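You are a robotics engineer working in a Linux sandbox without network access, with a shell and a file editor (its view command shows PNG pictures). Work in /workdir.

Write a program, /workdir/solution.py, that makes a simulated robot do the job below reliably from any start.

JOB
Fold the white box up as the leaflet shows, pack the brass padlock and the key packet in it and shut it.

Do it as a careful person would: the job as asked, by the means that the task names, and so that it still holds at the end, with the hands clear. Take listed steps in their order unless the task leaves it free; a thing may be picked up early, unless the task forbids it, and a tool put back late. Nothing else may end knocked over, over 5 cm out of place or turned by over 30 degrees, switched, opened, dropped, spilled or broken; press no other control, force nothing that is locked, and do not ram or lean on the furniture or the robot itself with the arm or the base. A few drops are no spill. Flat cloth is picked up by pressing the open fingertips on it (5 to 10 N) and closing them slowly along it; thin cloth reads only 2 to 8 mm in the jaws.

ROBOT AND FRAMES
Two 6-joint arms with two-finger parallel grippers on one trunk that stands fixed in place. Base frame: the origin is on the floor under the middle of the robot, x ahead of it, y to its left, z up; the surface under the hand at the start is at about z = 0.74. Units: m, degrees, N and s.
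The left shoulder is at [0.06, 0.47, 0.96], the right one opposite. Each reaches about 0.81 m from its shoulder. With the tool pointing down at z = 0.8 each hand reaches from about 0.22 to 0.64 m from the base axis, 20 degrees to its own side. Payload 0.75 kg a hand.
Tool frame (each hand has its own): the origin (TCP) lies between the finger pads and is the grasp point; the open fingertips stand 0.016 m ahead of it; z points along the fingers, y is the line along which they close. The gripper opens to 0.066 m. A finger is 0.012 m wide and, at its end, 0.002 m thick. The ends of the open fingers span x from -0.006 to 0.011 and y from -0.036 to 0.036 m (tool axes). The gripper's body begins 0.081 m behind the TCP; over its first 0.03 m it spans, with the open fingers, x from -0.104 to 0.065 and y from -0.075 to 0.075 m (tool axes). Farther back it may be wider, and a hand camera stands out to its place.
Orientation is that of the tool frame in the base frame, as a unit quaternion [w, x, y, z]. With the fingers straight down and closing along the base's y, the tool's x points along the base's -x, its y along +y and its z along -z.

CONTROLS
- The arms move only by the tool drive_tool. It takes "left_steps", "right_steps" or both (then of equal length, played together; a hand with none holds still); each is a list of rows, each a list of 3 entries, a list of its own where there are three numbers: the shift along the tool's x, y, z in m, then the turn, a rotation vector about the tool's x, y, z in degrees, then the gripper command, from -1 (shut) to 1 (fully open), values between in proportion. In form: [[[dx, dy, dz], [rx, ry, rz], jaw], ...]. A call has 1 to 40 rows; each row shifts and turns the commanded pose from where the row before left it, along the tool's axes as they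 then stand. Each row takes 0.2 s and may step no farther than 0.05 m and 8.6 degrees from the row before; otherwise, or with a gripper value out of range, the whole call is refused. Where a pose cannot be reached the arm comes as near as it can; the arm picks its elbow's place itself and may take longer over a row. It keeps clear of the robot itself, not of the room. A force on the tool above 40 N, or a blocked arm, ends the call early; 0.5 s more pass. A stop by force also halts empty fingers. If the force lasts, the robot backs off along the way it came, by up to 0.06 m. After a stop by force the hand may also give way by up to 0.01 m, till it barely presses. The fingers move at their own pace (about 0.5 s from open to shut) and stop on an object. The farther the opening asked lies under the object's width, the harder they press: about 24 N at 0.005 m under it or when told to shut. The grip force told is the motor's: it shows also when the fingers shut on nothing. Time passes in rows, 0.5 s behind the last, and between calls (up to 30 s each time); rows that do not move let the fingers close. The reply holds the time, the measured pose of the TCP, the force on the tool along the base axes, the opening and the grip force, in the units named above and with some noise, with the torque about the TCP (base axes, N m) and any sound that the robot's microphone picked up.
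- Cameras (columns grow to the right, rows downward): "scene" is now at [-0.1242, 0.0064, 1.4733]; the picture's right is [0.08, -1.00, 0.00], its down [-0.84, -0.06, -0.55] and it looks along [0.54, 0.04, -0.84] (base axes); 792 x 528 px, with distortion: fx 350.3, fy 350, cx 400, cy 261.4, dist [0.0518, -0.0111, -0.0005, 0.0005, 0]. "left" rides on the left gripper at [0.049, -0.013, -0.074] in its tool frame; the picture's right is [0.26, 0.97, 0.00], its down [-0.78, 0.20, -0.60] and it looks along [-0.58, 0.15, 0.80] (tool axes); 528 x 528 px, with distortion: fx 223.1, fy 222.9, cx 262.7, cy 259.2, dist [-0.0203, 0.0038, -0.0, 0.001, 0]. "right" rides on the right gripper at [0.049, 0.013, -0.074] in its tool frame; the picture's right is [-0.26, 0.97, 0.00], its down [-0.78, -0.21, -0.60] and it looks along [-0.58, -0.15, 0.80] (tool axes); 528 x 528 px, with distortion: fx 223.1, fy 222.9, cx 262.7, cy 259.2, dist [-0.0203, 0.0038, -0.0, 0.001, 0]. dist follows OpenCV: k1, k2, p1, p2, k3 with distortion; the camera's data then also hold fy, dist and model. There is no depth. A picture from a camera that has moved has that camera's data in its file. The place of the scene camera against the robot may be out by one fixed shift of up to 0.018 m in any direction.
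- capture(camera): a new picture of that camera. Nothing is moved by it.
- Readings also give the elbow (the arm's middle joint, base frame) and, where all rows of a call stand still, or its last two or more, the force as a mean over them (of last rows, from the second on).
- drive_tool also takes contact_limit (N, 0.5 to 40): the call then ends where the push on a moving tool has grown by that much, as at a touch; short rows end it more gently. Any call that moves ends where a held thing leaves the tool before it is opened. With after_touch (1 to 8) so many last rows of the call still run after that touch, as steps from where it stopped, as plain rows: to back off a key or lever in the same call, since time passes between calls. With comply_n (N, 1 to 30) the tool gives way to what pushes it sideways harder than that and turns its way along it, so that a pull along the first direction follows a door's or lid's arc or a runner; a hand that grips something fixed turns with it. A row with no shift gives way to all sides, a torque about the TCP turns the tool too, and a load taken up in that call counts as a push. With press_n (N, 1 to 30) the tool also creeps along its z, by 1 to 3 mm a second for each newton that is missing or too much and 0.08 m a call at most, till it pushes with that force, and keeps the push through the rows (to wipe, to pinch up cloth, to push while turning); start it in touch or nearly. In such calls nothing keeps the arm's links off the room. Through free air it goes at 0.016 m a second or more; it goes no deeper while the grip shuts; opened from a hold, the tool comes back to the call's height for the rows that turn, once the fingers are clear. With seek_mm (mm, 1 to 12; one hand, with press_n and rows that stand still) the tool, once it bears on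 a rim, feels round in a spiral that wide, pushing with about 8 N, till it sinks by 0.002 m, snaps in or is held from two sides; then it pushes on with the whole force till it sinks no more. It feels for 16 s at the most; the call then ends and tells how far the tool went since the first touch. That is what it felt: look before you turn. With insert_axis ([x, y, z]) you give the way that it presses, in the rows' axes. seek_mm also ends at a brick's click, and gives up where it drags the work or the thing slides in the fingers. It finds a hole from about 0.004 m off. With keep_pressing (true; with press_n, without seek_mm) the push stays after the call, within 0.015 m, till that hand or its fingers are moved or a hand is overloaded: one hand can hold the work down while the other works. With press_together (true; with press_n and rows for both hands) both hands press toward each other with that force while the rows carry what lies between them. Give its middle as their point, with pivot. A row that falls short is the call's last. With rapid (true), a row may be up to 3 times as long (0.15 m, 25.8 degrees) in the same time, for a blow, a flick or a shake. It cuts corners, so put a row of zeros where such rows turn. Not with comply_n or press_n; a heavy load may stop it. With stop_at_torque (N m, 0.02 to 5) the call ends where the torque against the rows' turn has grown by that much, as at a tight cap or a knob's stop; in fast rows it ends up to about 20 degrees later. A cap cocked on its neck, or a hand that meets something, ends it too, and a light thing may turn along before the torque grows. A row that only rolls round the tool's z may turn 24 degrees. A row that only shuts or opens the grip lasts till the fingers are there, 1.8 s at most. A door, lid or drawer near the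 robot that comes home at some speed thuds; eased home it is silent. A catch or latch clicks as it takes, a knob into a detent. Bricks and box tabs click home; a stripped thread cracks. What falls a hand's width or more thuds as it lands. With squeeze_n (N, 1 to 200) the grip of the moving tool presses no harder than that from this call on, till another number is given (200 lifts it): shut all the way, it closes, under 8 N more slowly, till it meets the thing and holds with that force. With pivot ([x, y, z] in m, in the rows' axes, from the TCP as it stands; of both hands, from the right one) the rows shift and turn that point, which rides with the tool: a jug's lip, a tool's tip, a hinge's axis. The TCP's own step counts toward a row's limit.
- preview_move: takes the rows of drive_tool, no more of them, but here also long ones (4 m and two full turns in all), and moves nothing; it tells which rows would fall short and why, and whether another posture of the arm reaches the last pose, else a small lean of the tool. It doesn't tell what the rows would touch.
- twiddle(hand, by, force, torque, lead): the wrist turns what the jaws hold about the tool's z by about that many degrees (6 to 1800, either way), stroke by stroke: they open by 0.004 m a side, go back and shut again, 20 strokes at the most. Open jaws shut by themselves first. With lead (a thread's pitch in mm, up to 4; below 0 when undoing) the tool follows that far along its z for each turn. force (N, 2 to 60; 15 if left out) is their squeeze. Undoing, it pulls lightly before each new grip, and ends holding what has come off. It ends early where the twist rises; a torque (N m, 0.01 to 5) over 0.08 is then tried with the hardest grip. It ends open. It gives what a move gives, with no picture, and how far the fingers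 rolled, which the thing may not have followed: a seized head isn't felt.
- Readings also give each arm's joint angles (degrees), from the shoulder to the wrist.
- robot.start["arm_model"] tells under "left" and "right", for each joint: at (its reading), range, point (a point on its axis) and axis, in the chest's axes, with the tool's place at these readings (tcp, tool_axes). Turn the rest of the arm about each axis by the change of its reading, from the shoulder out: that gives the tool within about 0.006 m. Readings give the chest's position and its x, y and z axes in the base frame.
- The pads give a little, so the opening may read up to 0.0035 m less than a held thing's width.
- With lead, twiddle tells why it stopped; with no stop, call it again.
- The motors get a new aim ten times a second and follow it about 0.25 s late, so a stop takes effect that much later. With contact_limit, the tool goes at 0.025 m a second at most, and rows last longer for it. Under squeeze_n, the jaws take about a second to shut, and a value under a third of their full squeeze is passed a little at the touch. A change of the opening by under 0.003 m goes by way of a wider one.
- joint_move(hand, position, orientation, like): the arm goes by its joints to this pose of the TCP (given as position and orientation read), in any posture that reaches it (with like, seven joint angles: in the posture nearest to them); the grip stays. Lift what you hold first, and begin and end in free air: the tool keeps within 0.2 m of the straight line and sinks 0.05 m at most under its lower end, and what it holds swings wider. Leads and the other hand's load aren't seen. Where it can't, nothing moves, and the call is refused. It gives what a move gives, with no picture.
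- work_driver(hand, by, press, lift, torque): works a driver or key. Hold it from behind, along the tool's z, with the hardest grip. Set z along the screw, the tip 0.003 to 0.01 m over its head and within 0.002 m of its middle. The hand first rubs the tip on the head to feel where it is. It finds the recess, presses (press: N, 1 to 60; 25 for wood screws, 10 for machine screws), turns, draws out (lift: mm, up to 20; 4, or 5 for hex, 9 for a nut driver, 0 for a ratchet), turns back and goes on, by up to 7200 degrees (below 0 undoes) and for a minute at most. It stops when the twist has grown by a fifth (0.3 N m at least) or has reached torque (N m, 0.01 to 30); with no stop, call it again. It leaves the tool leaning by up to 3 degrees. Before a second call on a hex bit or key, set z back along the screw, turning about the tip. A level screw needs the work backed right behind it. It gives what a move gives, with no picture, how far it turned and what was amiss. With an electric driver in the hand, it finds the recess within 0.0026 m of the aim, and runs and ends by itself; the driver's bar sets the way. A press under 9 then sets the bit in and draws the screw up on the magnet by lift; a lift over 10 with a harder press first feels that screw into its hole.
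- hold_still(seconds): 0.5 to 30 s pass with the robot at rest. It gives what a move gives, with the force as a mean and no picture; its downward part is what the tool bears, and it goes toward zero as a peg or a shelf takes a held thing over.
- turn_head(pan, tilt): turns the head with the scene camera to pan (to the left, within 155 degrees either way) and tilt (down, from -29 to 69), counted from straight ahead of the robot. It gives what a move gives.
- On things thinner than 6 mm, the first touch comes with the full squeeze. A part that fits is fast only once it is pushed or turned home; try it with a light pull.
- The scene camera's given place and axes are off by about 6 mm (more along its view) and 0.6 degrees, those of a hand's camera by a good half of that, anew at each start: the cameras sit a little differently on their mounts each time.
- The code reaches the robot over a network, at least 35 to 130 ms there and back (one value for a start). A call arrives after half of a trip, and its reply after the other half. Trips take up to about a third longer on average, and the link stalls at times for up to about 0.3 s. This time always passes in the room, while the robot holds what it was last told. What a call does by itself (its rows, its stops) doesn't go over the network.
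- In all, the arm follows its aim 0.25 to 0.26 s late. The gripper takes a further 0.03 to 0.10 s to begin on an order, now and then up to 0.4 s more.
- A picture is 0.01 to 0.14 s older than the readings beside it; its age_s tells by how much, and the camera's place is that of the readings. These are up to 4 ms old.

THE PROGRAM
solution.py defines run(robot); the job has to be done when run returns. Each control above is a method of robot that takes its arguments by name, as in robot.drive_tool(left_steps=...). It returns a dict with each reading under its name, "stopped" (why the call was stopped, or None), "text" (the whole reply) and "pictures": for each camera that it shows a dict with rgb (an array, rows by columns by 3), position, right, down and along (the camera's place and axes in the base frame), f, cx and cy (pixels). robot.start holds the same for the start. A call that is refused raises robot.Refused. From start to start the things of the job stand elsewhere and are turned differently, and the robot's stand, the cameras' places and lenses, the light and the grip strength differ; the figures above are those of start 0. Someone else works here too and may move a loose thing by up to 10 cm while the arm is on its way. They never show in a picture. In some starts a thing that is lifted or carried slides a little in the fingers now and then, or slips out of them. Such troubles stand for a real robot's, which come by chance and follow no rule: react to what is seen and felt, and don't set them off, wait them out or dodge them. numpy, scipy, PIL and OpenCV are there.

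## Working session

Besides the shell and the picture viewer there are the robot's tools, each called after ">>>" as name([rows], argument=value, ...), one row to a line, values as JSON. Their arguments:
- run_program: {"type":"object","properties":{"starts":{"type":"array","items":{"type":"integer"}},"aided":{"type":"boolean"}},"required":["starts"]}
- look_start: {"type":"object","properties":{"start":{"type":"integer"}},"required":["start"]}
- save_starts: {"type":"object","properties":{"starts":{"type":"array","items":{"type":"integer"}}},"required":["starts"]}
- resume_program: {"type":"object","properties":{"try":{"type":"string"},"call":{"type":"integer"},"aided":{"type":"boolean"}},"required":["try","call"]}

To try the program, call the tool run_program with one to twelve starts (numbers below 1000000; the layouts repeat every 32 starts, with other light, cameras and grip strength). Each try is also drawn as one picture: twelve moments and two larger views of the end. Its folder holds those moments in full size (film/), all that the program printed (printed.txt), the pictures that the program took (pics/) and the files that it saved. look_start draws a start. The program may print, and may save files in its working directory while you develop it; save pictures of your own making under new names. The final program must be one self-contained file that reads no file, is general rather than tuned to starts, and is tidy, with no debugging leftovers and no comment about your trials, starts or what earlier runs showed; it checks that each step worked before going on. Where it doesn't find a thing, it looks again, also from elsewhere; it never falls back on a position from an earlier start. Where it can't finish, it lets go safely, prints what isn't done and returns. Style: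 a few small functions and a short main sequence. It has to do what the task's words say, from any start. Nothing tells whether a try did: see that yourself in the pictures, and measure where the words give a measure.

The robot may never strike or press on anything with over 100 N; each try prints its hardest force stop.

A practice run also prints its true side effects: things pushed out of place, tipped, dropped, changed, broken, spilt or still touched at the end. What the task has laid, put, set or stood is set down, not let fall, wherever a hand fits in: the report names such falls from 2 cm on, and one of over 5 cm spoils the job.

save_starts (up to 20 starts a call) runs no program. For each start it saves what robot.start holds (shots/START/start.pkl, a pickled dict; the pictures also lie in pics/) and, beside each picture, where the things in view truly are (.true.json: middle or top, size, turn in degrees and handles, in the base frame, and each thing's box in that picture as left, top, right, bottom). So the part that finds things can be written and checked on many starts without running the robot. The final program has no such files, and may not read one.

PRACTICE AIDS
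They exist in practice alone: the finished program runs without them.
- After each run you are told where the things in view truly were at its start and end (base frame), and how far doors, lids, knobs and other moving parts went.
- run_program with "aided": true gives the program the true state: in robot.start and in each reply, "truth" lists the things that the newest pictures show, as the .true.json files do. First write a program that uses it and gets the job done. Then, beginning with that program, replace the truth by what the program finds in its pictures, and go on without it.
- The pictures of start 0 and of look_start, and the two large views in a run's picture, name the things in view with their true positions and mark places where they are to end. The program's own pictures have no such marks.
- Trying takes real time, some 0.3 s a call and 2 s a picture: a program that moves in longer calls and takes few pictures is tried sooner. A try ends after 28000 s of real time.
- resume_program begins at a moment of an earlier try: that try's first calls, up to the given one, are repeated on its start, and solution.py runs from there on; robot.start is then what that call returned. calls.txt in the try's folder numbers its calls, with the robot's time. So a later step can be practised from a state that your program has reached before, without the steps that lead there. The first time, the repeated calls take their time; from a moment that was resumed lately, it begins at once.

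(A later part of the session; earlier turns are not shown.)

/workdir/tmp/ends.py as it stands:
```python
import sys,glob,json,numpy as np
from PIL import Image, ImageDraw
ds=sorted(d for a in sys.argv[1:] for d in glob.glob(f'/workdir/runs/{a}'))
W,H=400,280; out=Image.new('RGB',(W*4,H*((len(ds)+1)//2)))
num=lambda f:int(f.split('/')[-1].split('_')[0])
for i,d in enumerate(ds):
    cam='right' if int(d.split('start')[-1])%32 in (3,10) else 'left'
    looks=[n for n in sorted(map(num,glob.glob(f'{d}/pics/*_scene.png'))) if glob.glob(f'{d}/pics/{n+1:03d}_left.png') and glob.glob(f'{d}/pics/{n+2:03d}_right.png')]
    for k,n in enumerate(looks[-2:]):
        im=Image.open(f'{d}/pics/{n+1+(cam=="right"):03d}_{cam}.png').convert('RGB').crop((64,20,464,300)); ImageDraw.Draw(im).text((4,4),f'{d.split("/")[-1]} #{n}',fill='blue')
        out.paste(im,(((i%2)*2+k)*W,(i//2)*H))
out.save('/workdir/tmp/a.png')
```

```bash
cd /workdir && ls runs/114_start157 && head -c 1200 runs/114_start157/calls.txt; echo; grep -n -i "click" runs/114_start157/calls.txt | head
```

```text
calls.txt
film
film.png
pics
printed.txt
solution.py
1 1.4 s joint_move
2 3.5 s joint_move
3 4.7 s turn_head
4 4.8 s capture
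5 8.5 s drive_tool
6 8.6 s capture
7 11.0 s drive_tool
8 11.1 s capture
9 12.9 s drive_tool
10 13.0 s capture
11 15.4 s drive_tool
12 16.4 s drive_tool
13 16.5 s capture
14 20.4 s drive_tool
15 20.5 s capture
16 24.1 s drive_tool
17 25.1 s drive_tool
18 25.2 s capture
19 28.2 s drive_tool
20 29.1 s drive_tool
21 29.2 s capture
22 32.4 s drive_tool
23 33.4 s drive_tool
24 33.5 s capture
25 36.5 s drive_tool
26 36.6 s capture
27 41.1 s drive_tool
28 41.2 s capture
29 44.4 s drive_tool
30 47.5 s drive_tool
31 47.6 s capture
32 50.2 s drive_tool
33 50.3 s capture
34 52.2 s drive_tool
35 53.2 s drive_tool
36 53.3 s capture
37 55.1 s drive_tool
38 55.2 s capture
39 59.2 s drive_tool
40 60.2 s drive_tool
41 60.3 s capture
42 62.7 s drive_tool
43 63.7 s drive_tool
44 63.8 s capture
45 69.1 s drive_tool
46 69.2 s capture
47 71.0 s drive_tool
48 71.1 s capture
49 73.3 s drive_tool
50 74.1 s drive_tool
51 74.2 s capture
52 80.7 s drive_tool
53 80.8 s capture
54 85.0 s drive_tool
55 85.1 s capture
56 91.2 s capture
57 91.6 s capture
58 91.9 s capture
59 95.5 s drive_tool
60 96.3 s drive_tool
61 96.4 s capture
62 97.9 s dri
```

```bash
cd /workdir && python3 - <<'E'
import glob,re
for d in sorted(glob.glob('runs/11[34]_start*')):
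    L=[l.split() for l in open(d+'/calls.txt') if l[0].isdigit()]
    t=[0]+[float(l[1]) for l in L]
    dur=[round(t[i+1]-t[i],1) for i in range(len(L))]
    nm=[l[3][0] for l in L]
    # look for the end of seat_tabs: slide, ~2.6 s release, two more moves
    hits=[i for i in range(150,len(L)-4) if nm[i]=='d' and nm[i+1]=='d' and 2.5<=dur[i+1]<=2.9 and nm[i+2]=='d' and nm[i+3]=='d' and nm[i-1]=='d' and nm[i-2]=='d' and 200<i<300]
    print(d,[(i+1,dur[i-2:i+5]) for i in hits])
E
sed -n 980,1062p solution.py; sed -n 1529,1546p solution.py
```

```text
runs/113_start144 []
runs/113_start145 []
runs/113_start146 []
runs/113_start147 []
runs/113_start148 []
runs/113_start149 []
runs/113_start150 []
runs/113_start151 []
runs/114_start152 []
runs/114_start153 []
runs/114_start154 []
runs/114_start155 []
runs/114_start156 []
runs/114_start157 []
runs/114_start158 []
runs/114_start159 []
        with contextlib.suppress(Slipped):
            return braced(arm, way, 0.01, 16)


def rolling(at, bend):
    """From this bend on, a finger stands the front wall up and lays the inner wall over the ears, between the jaws."""
    if bend < 20:
        poses = [at.inner((128, 14)), at.inner((122, 3)), at.inner((104, 3), push=(-3, 0))]
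        poses += [at.inner(far * heading(a), -42, 1.8 * heading(a + 90) - pull * heading(a), gap) for a, far, pull, gap in (
            (15, 102, 3, 0), (30, 98, 2, 0), (50, 94, 1, 0), (70, 91, 0, 0), (88, 89, 0, 20), (106, 88, 0, 44))]
        poses += [at.inner((0, 53) + far * heading(a), roll, 4 * heading(a + 90), gap) for a, far, roll, gap in ((135, 40, -38, 56), (152, 43, -30, 52))]
    elif bend <= 80:
        poses = [at(far * heading(bend - 14), -45) for far in (80, 42)]
        poses += [at(44 * heading(a), -45, 4 * heading(a + 90)) for a in np.linspace(bend, 88, 4)] + [at((1.5, 45), -32, (-5, -2), 56)]
    else:
        return [at((u, z), 0, gap=gap) for u, z, gap in ((8, 70, 50), (8, 50, 50), (4, 32, 45))]
    return poses + [at((1.5, z), roll, push, gap) for z, roll, push, gap in ((44, -22, (-5, -2), 47), (42, -11, (-4, -3), 43), (39, -3, (-3, -4), 43))]


def tucking(at):
    """The inner fingertip follows the inner wall's end down as the jaws shut; higher up, the pad would catch that edge."""
    return [at((1.5, z), 0, (-3, -push), gap).about(0).but(bite=bite * MM) for z, gap, push, bite in (
        (28, 43, 6, 0), (19, 38, 7, 0), (11, 33, 7, 0), (11, 33, 7, 0), (11, 33, 7, 0), (11, 22, 4, 4), (11, 10, 2, 10))]


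def retucking(at, z):
    """Where the tabs jam on the floor, the jaws take the inner wall lower down and the hand helps them with a pull."""
    return [at((1.5, z), 0, push, gap).about(0).but(bite=bite * MM) for push, gap, bite in (
        *[((0, 0), 30, 0)] * 3, ((3, 1), 20, 6), *[((7, 3), 10, 10)] * 4, *[((0, 0), 10, 10)] * 2)]


def on_wall(box):
    """Poses in which the shut fingertips lie across the front wall's top, at its near end."""
    near = -np.sign(box.x[0])
    return [Pose(box(60 * near, -60, 57), rot(box.x, -back) @ rot(box.y, lean * near) @ frame(-Z, box.x * flip))
            for lean in (25, 30, 35) for back in (5, 15, 25) for flip in (1, -1)]


def seat_tabs(arm, box):
    """The jaws, which squeeze the inner wall against the ears, slide it down while the other hand presses its top: the tabs go home.

    If they have not clicked by the end of the slide, it is made again."""
    tight, other = arm.pose.but(push=(0, 0, 0)), arm.other
    box = box.moved([*box.y[:2] * ((arm.measured().tip - box(0, -68)) @ box.y) / MM, 0])
    top = easiest(other, on_wall(box), lambda pose: [pose.but(push=-24 * Z)], others=[tight], upright=0.1)
    travel((other, top.shifted(Z * 0.015)))
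    other.go(top, top.but(push=-3 * Z), step=0.006)
    free = tight.but(gap=0.024, bite=0)
    for shutting in (0, 7, 7):
        pushes = np.repeat([1, 8, 15, 20, 24], [shutting, 4, 4, 4, 4])
        with contextlib.suppress(Slipped):
            drive({arm: arm.line([tight.shifted(-Z * 0.003, push=-push * Z) for push in pushes]),
                   other: other.line([top.but(push=-max(push, 8) * Z) for push in pushes])})
        clicked = arm.clicks
        drive({arm: arm.line([tight] * 2 + [free] * 8), other: other.line([top.but(push=-22 * Z)] * 10)})
        if clicked:
            break
    drive({arm: arm.line([free.shifted(Z * 0.06 + X * 0.025)]), other: other.line([top.but(push=-5 * Z)])})
    other.go(top, top.shifted(Z * 0.03 - X * 0.01))


def roll_front(arm, box):
    """Stand the front wall up and lock it, from wherever it has got to, while the other hand pins the floor."""
    bend, pins = box.bends['front'], [box(0, y, 3) for y in (35, 50)]
    at = easiest(arm, acrosses([box(15 * np.sign(box.x[0]), -71.6, 1.5)], -box.y, (-10, 0, 10)), lambda at: rolling(at, bend) + tucking(at),
                 others=on_wall(box)[-1:])
    poses = rolling(at, bend) + tucking(at)
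    end = np.array([53.1, 6.8, 51.1]) @ sind(np.cumsum([box.bends[name] for name in ('front', 'top', 'inner')]))
    if bend < 20 and end < 22:
        crease(arm, box, atand(end, 58), [box(0, -124.7, 1.5)], -box.y, [6.8, 51.1], 170, 64, pins, 0, 0.5)
        travel((arm, poses[0]))
    else:
        hold_down(arm.other, pinning(arm.other, pins, box.rims(), poses), poses[0])
    braced(arm, poses[:max(1, len(poses) - 11)], 0.01, 16)
    for way in (poses[-11:] + poses[-1:] * 4, retucking(at, 8), retucking(at, 6)):
        sliding(arm, way)
        if arm.opening < 0.002:
            raise Trouble('the jaws missed the front wall')
        if arm.opening < 0.012:
            return seat_tabs(arm, box)
    raise Trouble('the inner wall did not go down')


def fold_front(bench, across):
    """The front wall is done when its tabs have been heard to click and it is seen to stay up."""
    names = ['front', 'top', 'inner']
    for _ in range(6):
        if bench.box.bends['front'] <= 80:
            bench.front_arm.clicks = 0
        bench.bring(*station(bench), across)
        bench.attempt(roll_front, bench.front_arm, bench.box)
        bench.look(*(bench.box.bent(dict(zip(names, bends))) for bends in ((90, 88, 92), (45, 40, 55), (0, 12, 6))), loose=names[:1])
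        if bench.box.bends['front'] <= 80:
            bench.look(loose=names)
        elif bench.front_arm.clicks:
            bench.box = bench.box.bent({'top': 93, 'inner': 86})
            return
    raise Trouble('the front wall\'s tabs would not click home')


def fold_lid(bench):
```

View /workdir/runs/114_start157/film.png

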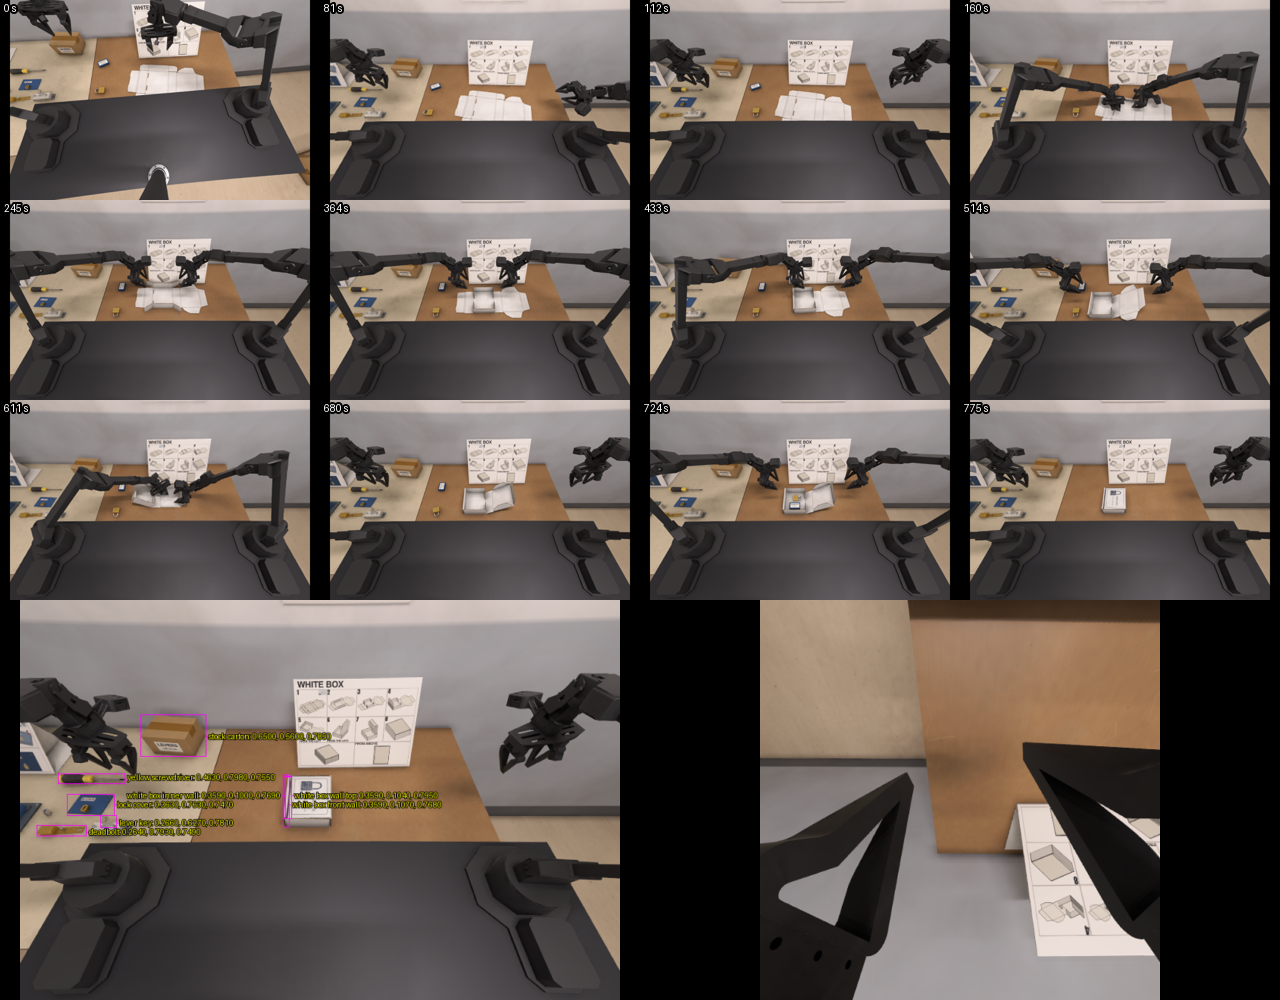

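```bash
cd /workdir && grep -n "clicks" solution.py
```

```text
189:        self.clicks, self.leaflet, self.unreached = 0, None, []
221:        self.clicks += reply.get('text', '').count('click')
1033:        clicked = arm.clicks
1534:            bench.front_arm.clicks = 0
1540:        elif bench.front_arm.clicks:
```

>>> run_program(starts=[160,161,162,163,164,165,166,167])

```text
start 160: the program ran to its end; ended at 806 s after 436 calls; force stops 0; side effects: none; picture: runs/115_start160/film.png
truly, at the start (base frame, m): white box middle [0.467, -0.076, 0.741], turned -168.0 degrees; brass padlock middle [0.394, 0.212, 0.748], turned 123.0 degrees; white box inside top [0.467, -0.077, 0.743], turned -168.0 degrees; key packet middle [0.564, 0.228, 0.748], turned -92.0 degrees; white box right side middle [0.356, -0.099, 0.741], turned to -0.0 degrees (shut 90.0, open 0.0); white box right front ear middle [0.336, -0.004, 0.741], turned to -0.0 degrees (shut 90.0, open 0.0); white box right back ear middle [0.377, -0.194, 0.741], turned to 0.0 degrees (shut 90.0, open 0.0); white box front wall middle [0.447, 0.021, 0.741], turned to -0.0 degrees (shut 90.0, open 0.0); white box back wall middle [0.487, -0.172, 0.741], turned to -0.0 degrees (shut 90.0, open 0.0); white box wall top middle [0.44, 0.05, 0.741], turned to -0.0 degrees (shut 90.0, open 0.0); white box right lid wing middle [0.407, -0.287, 0.741], turned to 0.0 degrees (shut 90.0, open 0.0); white box inner wall middle [0.434, 0.079, 0.741], turned to -0.0 degrees (shut 90.0, open 0.0); white box lid middle [0.507, -0.263, 0.741], turned to 0.0 degrees (shut 90.0, open 0.0); white box left side middle [0.578, -0.052, 0.741], turned to -0.0 degrees (shut 90.0, open 0.0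); white box left front ear middle [0.557, 0.043, 0.741], turned to -0.0 degrees (shut 90.0, open 0.0); white box left back ear middle [0.598, -0.148, 0.741], turned to 0.0 degrees (shut 90.0, open 0.0)
truly, at the end (base frame, m): lever key middle [0.366, 0.627, 0.781], turned -90.0 degrees; lock cover middle [0.463, 0.763, 0.747], turned -93.0 degrees; deadbolt middle [0.364, 0.793, 0.749], turned -86.0 degrees; white box wall top middle [0.394, 0.102, 0.794], turned to 93.9 degrees (shut 90.0, open 0.0); white box front wall middle [0.394, 0.105, 0.768], turned to 89.5 degrees (shut 90.0, open 0.0); white box inner wall middle [0.394, 0.098, 0.768], turned to 85.4 degrees (shut 90.0, open 0.0)
truly, parts that move: white box right side turns from 90 (shut) to 0 (open) degrees: -0 at the start, -0 to 153.1 on the way, 90.4 at the end; white box right front ear turns from 90 (shut) to 0 (open) degrees: -0 at the start, -53 to 157.8 on the way, 89.6 at the end; white box right back ear turns from 90 (shut) to 0 (open) degrees: 0 at the start, -50.8 to 166.7 on the way, 89.5 at the end; white box front wall turns from 90 (shut) to 0 (open) degrees: -0 at the start, -0.1 to 90.5 on the way, 89.5 at the end; white box back wall turns from 90 (shut) to 0 (open) degrees: -0 at the start, -0.9 to 90.6 on the way, 87.7 at the end; white box wall top turns from 90 (shut) to 0 (open) degrees: -0 at the start, -0 to 94.3 on the way, 93.9 at the end; white box right lid wing turns from 90 (shut) to 0 (open) degrees: 0 at the start, 0 to 160 on the way, 94.6 at the end; white box inner wall turns from 90 (shut) to 0 (open) degrees: -0 at the start, -0 to 109.2 on the way, 85.4 at the end

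start 161: the program ran to its end; ended at 715 s after 392 calls; force stops 0; side effects: none; picture: runs/115_start161/film.png
truly, at the start (base frame, m): white box middle [0.422, -0.065, 0.741], turned 173.0 degrees; brass padlock middle [0.492, 0.198, 0.748], turned 16.0 degrees; white box inside top [0.422, -0.066, 0.743], turned 173.0 degrees; key packet middle [0.41, 0.216, 0.748], turned 3.0 degrees; white box right side middle [0.31, -0.051, 0.741], turned to -0.0 degrees (shut 90.0, open 0.0); white box right back ear middle [0.298, -0.148, 0.741], turned to 0.0 degrees (shut 90.0, open 0.0); white box back wall middle [0.41, -0.162, 0.741], turned to -0.0 degrees (shut 90.0, open 0.0); white box right front ear middle [0.322, 0.046, 0.741], turned to -0.0 degrees (shut 90.0, open 0.0); white box front wall middle [0.434, 0.033, 0.741], turned to -0.0 degrees (shut 90.0, open 0.0); white box inner wall middle [0.441, 0.092, 0.741], turned to -0.0 degrees (shut 90.0, open 0.0); white box wall top middle [0.438, 0.063, 0.741], turned to -0.0 degrees (shut 90.0, open 0.0); white box right lid wing middle [0.298, -0.245, 0.741], turned to 0.0 degrees (shut 90.0, open 0.0); white box lid middle [0.399, -0.254, 0.741], turned to 0.0 degrees (shut 90.0, open 0.0); white box left side middle [0.535, -0.078, 0.741], turned to -0.0 degrees (shut 90.0, open 0.0); white box left back ear middle [0.523, -0.175, 0.741], turned to 0.0 degrees (shut 90.0, open 0.0); white box left front ear middle [0.546, 0.019, 0.741], turned to -0.0 degrees (shut 90.0, open 0.0)
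truly, at the end (base frame, m): lever key middle [0.366, 0.577, 0.781], turned -90.0 degrees; cover screw middle [0.363, 0.607, 0.765], turned 90.0 degrees; lock cover middle [0.463, 0.713, 0.747], turned -93.0 degrees; deadbolt middle [0.364, 0.743, 0.749], turned -86.0 degrees; white box wall top middle [0.389, 0.106, 0.794], turned to 93.8 degrees (shut 90.0, open 0.0); white box front wall middle [0.389, 0.11, 0.768], turned to 89.5 degrees (shut 90.0, open 0.0); keyhole curtain middle [0.426, 0.822, 0.749], turned -65.0 degrees; white box inner wall middle [0.389, 0.102, 0.768], turned to 85.4 degrees (shut 90.0, open 0.0); white box lid flap middle [0.389, 0.098, 0.77], turned to 86.5 degrees (shut 90.0, open 0.0); yellow screwdriver middle [0.563, 0.748, 0.755], turned -88.0 degrees
truly, parts that move: white box right side turns from 90 (shut) to 0 (open) degrees: -0 at the start, -0 to 157.3 on the way, 90 at the end; white box right back ear turns from 90 (shut) to 0 (open) degrees: 0 at the start, -62.7 to 163.7 on the way, 89.5 at the end; white box back wall turns from 90 (shut) to 0 (open) degrees: -0 at the start, -0.5 to 90.5 on the way, 87.7 at the end; white box right front ear turns from 90 (shut) to 0 (open) degrees: -0 at the start, -66.4 to 159.1 on the way, 89.6 at the end; white box front wall turns from 90 (shut) to 0 (open) degrees: -0 at the start, -0.1 to 90.5 on the way, 89.5 at the end; white box inner wall turns from 90 (shut) to 0 (open) degrees: -0 at the start, -0.1 to 109.6 on the way, 85.4 at the end; white box wall top turns from 90 (shut) to 0 (open) degrees: -0 at the start, -0.1 to 94.3 on the way, 93.8 at the end; white box right lid wing turns from 90 (shut) to 0 (open) degrees: 0 at the start, 0 to 159.2 on the way, 93.1 at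 the end

start 162: the program ran to its end; ended at 755 s after 396 calls; force stops 0; side effects: none; picture: runs/115_start162/film.png
truly, at the start (base frame, m): white box middle [0.469, -0.123, 0.741], turned 175.0 degrees; brass padlock middle [0.291, 0.162, 0.748], turned 54.0 degrees; white box inside top [0.469, -0.124, 0.743], turned 175.0 degrees; key packet middle [0.442, 0.141, 0.748], turned -158.0 degrees; white box inner wall middle [0.484, 0.034, 0.741], turned to -0.0 degrees (shut 90.0, open 0.0); white box right side middle [0.357, -0.112, 0.741], turned to -0.0 degrees (shut 90.0, open 0.0); white box right back ear middle [0.348, -0.209, 0.741], turned to 0.0 degrees (shut 90.0, open 0.0); white box right front ear middle [0.366, -0.015, 0.741], turned to -0.0 degrees (shut 90.0, open 0.0); white box wall top middle [0.481, 0.005, 0.741], turned to -0.0 degrees (shut 90.0, open 0.0); white box front wall middle [0.478, -0.025, 0.741], turned to -0.0 degrees (shut 90.0, open 0.0); white box back wall middle [0.46, -0.22, 0.741], turned to -0.0 degrees (shut 90.0, open 0.0); white box right lid wing middle [0.35, -0.307, 0.741], turned to 0.0 degrees (shut 90.0, open 0.0); lever key middle [0.366, 0.477, 0.781], turned -90.0 degrees; white box lid middle [0.452, -0.313, 0.741], turned to -0.0 degrees (shut 90.0, open 0.0); white box left front ear middle [0.591, -0.036, 0.741], turned to -0.0 degrees (shut 90.0, open 0.0); white box left side middle [0.582, -0.133, 0.741], turned to -0.0 degrees (shut 90.0, open 0.0)
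truly, at the end (base frame, m): lever key middle [0.366, 0.477, 0.781], turned -90.0 degrees; deadbolt middle [0.364, 0.643, 0.749], turned -86.0 degrees; lock cover middle [0.463, 0.613, 0.747], turned -93.0 degrees; keyhole curtain middle [0.426, 0.722, 0.749], turned -65.0 degrees; yellow screwdriver middle [0.563, 0.648, 0.755], turned -88.0 degrees; white box wall top middle [0.396, 0.101, 0.794], turned to 93.9 degrees (shut 90.0, open 0.0); white box front wall middle [0.396, 0.105, 0.768], turned to 89.5 degrees (shut 90.0, open 0.0)
truly, parts that move: white box inner wall turns from 90 (shut) to 0 (open) degrees: -0 at the start, -0 to 109.7 on the way, 85.4 at the end; white box right side turns from 90 (shut) to 0 (open) degrees: -0 at the start, -0 to 156.9 on the way, 90.1 at the end; white box right back ear turns from 90 (shut) to 0 (open) degrees: 0 at the start, -61.5 to 161.5 on the way, 89.5 at the end; white box right front ear turns from 90 (shut) to 0 (open) degrees: -0 at the start, -65.5 to 158.9 on the way, 89.6 at the end; white box wall top turns from 90 (shut) to 0 (open) degrees: -0 at the start, -0 to 94.4 on the way, 93.9 at the end; white box front wall turns from 90 (shut) to 0 (open) degrees: -0 at the start, -0.1 to 90.5 on the way, 89.5 at the end; white box back wall turns from 90 (shut) to 0 (open) degrees: -0 at the start, -0.5 to 90.5 on the way, 87.7 at the end; white box right lid wing turns from 90 (shut) to 0 (open) degrees: 0 at the start, 0 to 160.5 on the way, 93.7 at the end

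start 163: the program ran to its end; ended at 781 s after 416 calls; force stops 1, the hardest at 40 N; side effects: none; picture: runs/115_start163/film.png
truly, at the start (base frame, m): white box middle [0.465, -0.177, 0.741], turned -12.0 degrees; brass padlock middle [0.383, 0.188, 0.748], turned -121.0 degrees; white box inside top [0.465, -0.175, 0.743], turned -12.0 degrees; key packet middle [0.607, 0.177, 0.748], turned -143.0 degrees; white box left back ear middle [0.375, -0.058, 0.741], turned to 0.0 degrees (shut 90.0, open 0.0); white box left side middle [0.354, -0.154, 0.741], turned to -0.0 degrees (shut 90.0, open 0.0); white box left lid wing middle [0.405, 0.034, 0.741], turned to 0.0 degrees (shut 90.0, open 0.0); white box left front ear middle [0.334, -0.249, 0.741], turned to -0.0 degrees (shut 90.0, open 0.0); white box back wall middle [0.485, -0.081, 0.741], turned to -0.0 degrees (shut 90.0, open 0.0); white box lid middle [0.505, 0.01, 0.741], turned to 0.0 degrees (shut 90.0, open 0.0); white box front wall middle [0.445, -0.273, 0.741], turned to -0.0 degrees (shut 90.0, open 0.0); white box lid flap middle [0.523, 0.097, 0.741], turned to 0.0 degrees (shut 90.0, open 0.0); white box wall top middle [0.439, -0.302, 0.741], turned to -0.0 degrees (shut 90.0, open 0.0); white box inner wall middle [0.433, -0.331, 0.741], turned to -0.0 degrees (shut 90.0, open 0.0); white box right back ear middle [0.596, -0.105, 0.741], turned to 0.0 degrees (shut 90.0, open 0.0); white box right side middle [0.576, -0.2, 0.741], turned to -0.0 degrees (shut 90.0, open 0.0)
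truly, at the end (base frame, m): lever key middle [0.415, 0.527, 0.781], turned -90.0 degrees; deadbolt middle [0.414, 0.693, 0.749], turned -86.0 degrees; lock cover middle [0.513, 0.663, 0.747], turned -93.0 degrees; keyhole curtain middle [0.476, 0.772, 0.749], turned -65.0 degrees; white box wall top middle [0.398, -0.109, 0.794], turned to 92.6 degrees (shut 90.0, open 0.0); white box front wall middle [0.398, -0.113, 0.768], turned to 89.5 degrees (shut 90.0, open 0.0)
truly, parts that move: white box left back ear turns from 90 (shut) to 0 (open) degrees: 0 at the start, -62.5 to 159.6 on the way, 89.5 at the end; white box left side turns from 90 (shut) to 0 (open) degrees: -0 at the start, -0 to 156.3 on the way, 90 at the end; white box left lid wing turns from 90 (shut) to 0 (open) degrees: 0 at the start, 0 to 159.8 on the way, 92.8 at the end; white box left front ear turns from 90 (shut) to 0 (open) degrees: -0 at the start, -62.3 to 159.3 on the way, 89.6 at the end; white box back wall turns from 90 (shut) to 0 (open) degrees: -0 at the start, -0.9 to 90.5 on the way, 87.6 at the end; white box lid turns from 90 (shut) to 0 (open) degrees: 0 at the start, -0.5 to 92.1 on the way, 92.1 at the end; white box front wall turns from 90 (shut) to 0 (open) degrees: -0 at the start, -0.1 to 90.5 on the way, 89.5 at the end; white box lid flap turns from 90 (shut) to 0 (open) degrees: 0 at the start, 0 to 114.7 on the way, 87.6 at the end

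start 164: the program ran to its end; ended at 734 s after 392 calls; force stops 0; side effects: none; picture: runs/115_start164/film.png
truly, at the start (base frame, m): white box middle [0.337, -0.123, 0.741], turned -155.0 degrees; brass padlock middle [0.278, 0.11, 0.748], turned -80.0 degrees; white box inside top [0.338, -0.125, 0.743], turned -155.0 degrees; key packet middle [0.445, 0.174, 0.748], turned 123.0 degrees; white box inner wall middle [0.271, 0.02, 0.741], turned to -0.0 degrees (shut 90.0, open 0.0); white box left front ear middle [0.399, 0.013, 0.741], turned to -0.0 degrees (shut 90.0, open 0.0); white box wall top middle [0.284, -0.007, 0.741], turned to -0.0 degrees (shut 90.0, open 0.0); white box front wall middle [0.296, -0.034, 0.741], turned to -0.0 degrees (shut 90.0, open 0.0); white box right side middle [0.234, -0.171, 0.741], turned to -0.0 degrees (shut 90.0, open 0.0); white box back wall middle [0.378, -0.212, 0.741], turned to -0.0 degrees (shut 90.0, open 0.0); white box right back ear middle [0.275, -0.259, 0.741], turned to 0.0 degrees (shut 90.0, open 0.0); white box left side middle [0.44, -0.076, 0.741], turned to -0.0 degrees (shut 90.0, open 0.0); white box right front ear middle [0.194, -0.082, 0.741], turned to -0.0 degrees (shut 90.0, open 0.0); white box lid middle [0.417, -0.297, 0.741], turned to 0.0 degrees (shut 90.0, open 0.0); white box left back ear middle [0.481, -0.165, 0.741], turned to 0.0 degrees (shut 90.0, open 0.0); white box right lid wing middle [0.326, -0.342, 0.741], turned to 0.0 degrees (shut 90.0, open 0.0)
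truly, at the end (base frame, m): lever key middle [0.316, 0.527, 0.781], turned -90.0 degrees; lock cover middle [0.413, 0.663, 0.747], turned -93.0 degrees; deadbolt middle [0.314, 0.693, 0.749], turned -86.0 degrees; keyhole curtain middle [0.376, 0.772, 0.749], turned -65.0 degrees; yellow screwdriver middle [0.513, 0.698, 0.755], turned -88.0 degrees; white box wall top middle [0.396, 0.109, 0.794], turned to 93.5 degrees (shut 90.0, open 0.0); white box front wall middle [0.396, 0.112, 0.768], turned to 89.5 degrees (shut 90.0, open 0.0); white box inner wall middle [0.395, 0.105, 0.768], turned to 85.7 degrees (shut 90.0, open 0.0); white box lid flap middle [0.395, 0.1, 0.771], turned to 86.9 degrees (shut 90.0, open 0.0)
truly, parts that move: white box inner wall turns from 90 (shut) to 0 (open) degrees: -0 at the start, -0.2 to 109.5 on the way, 85.7 at the end; white box left front ear turns from 90 (shut) to 0 (open) degrees: -0 at the start, -49.4 to 161.4 on the way, 89.6 at the end; white box wall top turns from 90 (shut) to 0 (open) degrees: -0 at the start, -0.2 to 94 on the way, 93.5 at the end; white box front wall turns from 90 (shut) to 0 (open) degrees: -0 at the start, -0.1 to 90.5 on the way, 89.5 at the end; white box right side turns from 90 (shut) to 0 (open) degrees: -0 at the start, -0 to 156.7 on the way, 90.2 at the end; white box back wall turns from 90 (shut) to 0 (open) degrees: -0 at the start, -0.6 to 90.5 on the way, 87.7 at the end; white box right back ear turns from 90 (shut) to 0 (open) degrees: 0 at the start, -62.3 to 161 on the way, 89.5 at the end; white box left side turns from 90 (shut) to 0 (open) degrees: -0 at the start, -0 to 153.8 on the way, 91 at the end

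start 165: the program ran to its end; ended at 740 s after 393 calls; force stops 0; side effects: none; picture: runs/115_start165/film.png
truly, at the start (base frame, m): white box middle [0.43, -0.057, 0.741], turned -170.0 degrees; brass padlock middle [0.313, 0.152, 0.748], turned -141.0 degrees; white box inside top [0.43, -0.059, 0.743], turned -170.0 degrees; key packet middle [0.601, 0.171, 0.748], turned -150.0 degrees; white box back wall middle [0.446, -0.154, 0.741], turned to -0.0 degrees (shut 90.0, open 0.0); white box right back ear middle [0.335, -0.172, 0.741], turned to 0.0 degrees (shut 90.0, open 0.0); white box right side middle [0.318, -0.076, 0.741], turned to -0.0 degrees (shut 90.0, open 0.0); white box lid middle [0.462, -0.246, 0.741], turned to -0.0 degrees (shut 90.0, open 0.0); white box right lid wing middle [0.362, -0.266, 0.741], turned to 0.0 degrees (shut 90.0, open 0.0); white box inner wall middle [0.403, 0.098, 0.741], turned to -0.0 degrees (shut 90.0, open 0.0); white box wall top middle [0.408, 0.069, 0.741], turned to -0.0 degrees (shut 90.0, open 0.0); white box left back ear middle [0.558, -0.134, 0.741], turned to 0.0 degrees (shut 90.0, open 0.0); white box front wall middle [0.413, 0.04, 0.741], turned to -0.0 degrees (shut 90.0, open 0.0); white box left side middle [0.541, -0.038, 0.741], turned to -0.0 degrees (shut 90.0, open 0.0); white box right front ear middle [0.302, 0.02, 0.741], turned to -0.0 degrees (shut 90.0, open 0.0); white box left lid wing middle [0.563, -0.232, 0.741], turned to 0.0 degrees (shut 90.0, open 0.0)
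truly, at the end (base frame, m): lever key middle [0.366, 0.477, 0.781], turned -90.0 degrees; deadbolt middle [0.364, 0.643, 0.749], turned -86.0 degrees; lock cover middle [0.463, 0.613, 0.747], turned -93.0 degrees; keyhole curtain middle [0.426, 0.722, 0.749], turned -65.0 degrees; yellow screwdriver middle [0.563, 0.648, 0.755], turned -88.0 degrees; white box wall top middle [0.391, 0.111, 0.794], turned to 92.5 degrees (shut 90.0, open 0.0); white box front wall middle [0.391, 0.115, 0.768], turned to 89.5 degrees (shut 90.0, open 0.0); white box inner wall middle [0.392, 0.107, 0.768], turned to 86.8 degrees (shut 90.0, open 0.0); white box lid flap middle [0.392, 0.103, 0.771], turned to 86.9 degrees (shut 90.0, open 0.0)
truly, parts that move: white box back wall turns from 90 (shut) to 0 (open) degrees: -0 at the start, -0.6 to 90.6 on the way, 87.7 at the end; white box right back ear turns from 90 (shut) to 0 (open) degrees: 0 at the start, -35.7 to 160.7 on the way, 89.5 at the end; white box right side turns from 90 (shut) to 0 (open) degrees: -0 at the start, -0 to 148.6 on the way, 89.6 at the end; white box lid turns from 90 (shut) to 0 (open) degrees: -0 at the start, -0.4 to 92.9 on the way, 92.9 at the end; white box right lid wing turns from 90 (shut) to 0 (open) degrees: 0 at the start, 0 to 159.9 on the way, 93.3 at the end; white box inner wall turns from 90 (shut) to 0 (open) degrees: -0 at the start, -0 to 110.3 on the way, 86.8 at the end; white box wall top turns from 90 (shut) to 0 (open) degrees: -0 at the start, -0 to 92.8 on the way, 92.5 at the end; white box left back ear turns from 90 (shut) to 0 (open) degrees: 0 at the start, -43.2 to 160.4 on the way, 89.6 at the end

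start 166: the program ran to its end; ended at 908 s after 482 calls; force stops 0; side effects: none; picture: runs/115_start166/film.png
truly, at the start (base frame, m): white box middle [0.529, -0.231, 0.741], turned 167.0 degrees; brass padlock middle [0.58, 0.158, 0.748], turned 39.0 degrees; white box inside top [0.529, -0.233, 0.743], turned 167.0 degrees; key packet middle [0.455, 0.067, 0.748], turned 135.0 degrees; white box right side middle [0.419, -0.206, 0.741], turned to -0.0 degrees (shut 90.0, open 0.0); white box right back ear middle [0.398, -0.301, 0.741], turned to 0.0 degrees (shut 90.0, open 0.0); white box right front ear middle [0.44, -0.111, 0.741], turned to -0.0 degrees (shut 90.0, open 0.0); white box right lid wing middle [0.388, -0.398, 0.741], turned to 0.0 degrees (shut 90.0, open 0.0); white box back wall middle [0.508, -0.327, 0.741], turned to -0.0 degrees (shut 90.0, open 0.0); white box lid middle [0.488, -0.418, 0.741], turned to 0.0 degrees (shut 90.0, open 0.0); white box front wall middle [0.551, -0.135, 0.741], turned to -0.0 degrees (shut 90.0, open 0.0); white box inner wall middle [0.564, -0.077, 0.741], turned to -0.0 degrees (shut 90.0, open 0.0); white box wall top middle [0.557, -0.106, 0.741], turned to -0.0 degrees (shut 90.0, open 0.0); white box lid flap middle [0.469, -0.504, 0.741], turned to 0.0 degrees (shut 90.0, open 0.0); white box left back ear middle [0.618, -0.351, 0.741], turned to 0.0 degrees (shut 90.0, open 0.0); white box left side middle [0.64, -0.255, 0.741], turned to -0.0 degrees (shut 90.0, open 0.0)
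truly, at the end (base frame, m): lever key middle [0.465, 0.527, 0.781], turned -90.0 degrees; deadbolt middle [0.464, 0.693, 0.749], turned -86.0 degrees; lock cover middle [0.563, 0.663, 0.747], turned -93.0 degrees; white box wall top middle [0.454, 0.106, 0.794], turned to 93.4 degrees (shut 90.0, open 0.0)
truly, parts that move: white box right side turns from 90 (shut) to 0 (open) degrees: -0 at the start, -0 to 153.7 on the way, 89.9 at the end; white box right back ear turns from 90 (shut) to 0 (open) degrees: 0 at the start, -55.3 to 160.5 on the way, 89.5 at the end; white box right front ear turns from 90 (shut) to 0 (open) degrees: -0 at the start, -52 to 159.6 on the way, 89.6 at the end; white box right lid wing turns from 90 (shut) to 0 (open) degrees: 0 at the start, 0 to 162.8 on the way, 95 at the end; white box back wall turns from 90 (shut) to 0 (open) degrees: -0 at the start, -0.9 to 90.5 on the way, 87.8 at the end; white box lid turns from 90 (shut) to 0 (open) degrees: 0 at the start, -0.7 to 94.2 on the way, 94.2 at the end; white box front wall turns from 90 (shut) to 0 (open) degrees: -0 at the start, -0.1 to 90.5 on the way, 89.5 at the end; white box inner wall turns from 90 (shut) to 0 (open) degrees: -0 at the start, -0 to 110.2 on the way, 85.8 at the end

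start 167: the program ran to its end; ended at 725 s after 392 calls; force stops 1, the hardest at 40 N; side effects: none; picture: runs/115_start167/film.png
truly, at the start (base frame, m): white box middle [0.469, -0.047, 0.741], turned 177.0 degrees; brass padlock middle [0.374, 0.214, 0.748], turned 19.0 degrees; white box inside top [0.469, -0.049, 0.743], turned 177.0 degrees; key packet middle [0.435, 0.319, 0.748], turned -106.0 degrees; white box inner wall middle [0.479, 0.11, 0.741], turned to -0.0 degrees (shut 90.0, open 0.0); white box right side middle [0.357, -0.041, 0.741], turned to -0.0 degrees (shut 90.0, open 0.0); white box right front ear middle [0.362, 0.057, 0.741], turned to -0.0 degrees (shut 90.0, open 0.0); white box wall top middle [0.477, 0.081, 0.741], turned to -0.0 degrees (shut 90.0, open 0.0); white box right back ear middle [0.351, -0.138, 0.741], turned to 0.0 degrees (shut 90.0, open 0.0); white box front wall middle [0.475, 0.051, 0.741], turned to -0.0 degrees (shut 90.0, open 0.0); white box back wall middle [0.464, -0.145, 0.741], turned to -0.0 degrees (shut 90.0, open 0.0); white box right lid wing middle [0.356, -0.235, 0.741], turned to 0.0 degrees (shut 90.0, open 0.0); white box left front ear middle [0.588, 0.044, 0.741], turned to -0.0 degrees (shut 90.0, open 0.0); lever key middle [0.365, 0.627, 0.781], turned -90.0 degrees; white box lid middle [0.458, -0.238, 0.741], turned to -0.0 degrees (shut 90.0, open 0.0); white box left side middle [0.582, -0.054, 0.741], turned to -0.0 degrees (shut 90.0, open 0.0)
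truly, at the end (base frame, m): lever key middle [0.365, 0.627, 0.781], turned -90.0 degrees; lock cover middle [0.463, 0.763, 0.747], turned -93.0 degrees; deadbolt middle [0.364, 0.793, 0.749], turned -86.0 degrees; white box wall top middle [0.386, 0.109, 0.794], turned to 90.6 degrees (shut 90.0, open 0.0); white box front wall middle [0.386, 0.112, 0.768], turned to 89.5 degrees (shut 90.0, open 0.0)
truly, parts that move: white box inner wall turns from 90 (shut) to 0 (open) degrees: -0 at the start, -0.5 to 109.3 on the way, 88.7 at the end; white box right side turns from 90 (shut) to 0 (open) degrees: -0 at the start, -0 to 156.3 on the way, 90 at the end; white box right front ear turns from 90 (shut) to 0 (open) degrees: -0 at the start, -63.4 to 159 on the way, 89.6 at the end; white box wall top turns from 90 (shut) to 0 (open) degrees: -0 at the start, -0.6 to 90.9 on the way, 90.6 at the end; white box right back ear turns from 90 (shut) to 0 (open) degrees: 0 at the start, -61.7 to 164.2 on the way, 89.5 at the end; white box front wall turns from 90 (shut) to 0 (open) degrees: -0 at the start, -0.1 to 90.5 on the way, 89.5 at the end; white box back wall turns from 90 (shut) to 0 (open) degrees: -0 at the start, -0.6 to 90.6 on the way, 87.7 at the end; white box right lid wing turns from 90 (shut) to 0 (open) degrees: 0 at the start, 0 to 162.6 on the way, 94 at the end
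```

```bash
cd /workdir && cmp solution.py keep/final113.py && echo same; for f in runs/115_*/printed.txt; do echo "$f: $(cat $f)"; done; python3 tmp/ends.py '115_*'
```

```text
same
runs/115_start160/printed.txt: 
runs/115_start161/printed.txt: 
runs/115_start162/printed.txt: 
runs/115_start163/printed.txt: 
runs/115_start164/printed.txt: 
runs/115_start165/printed.txt: 
runs/115_start166/printed.txt: 
runs/115_start167/printed.txt: 
```

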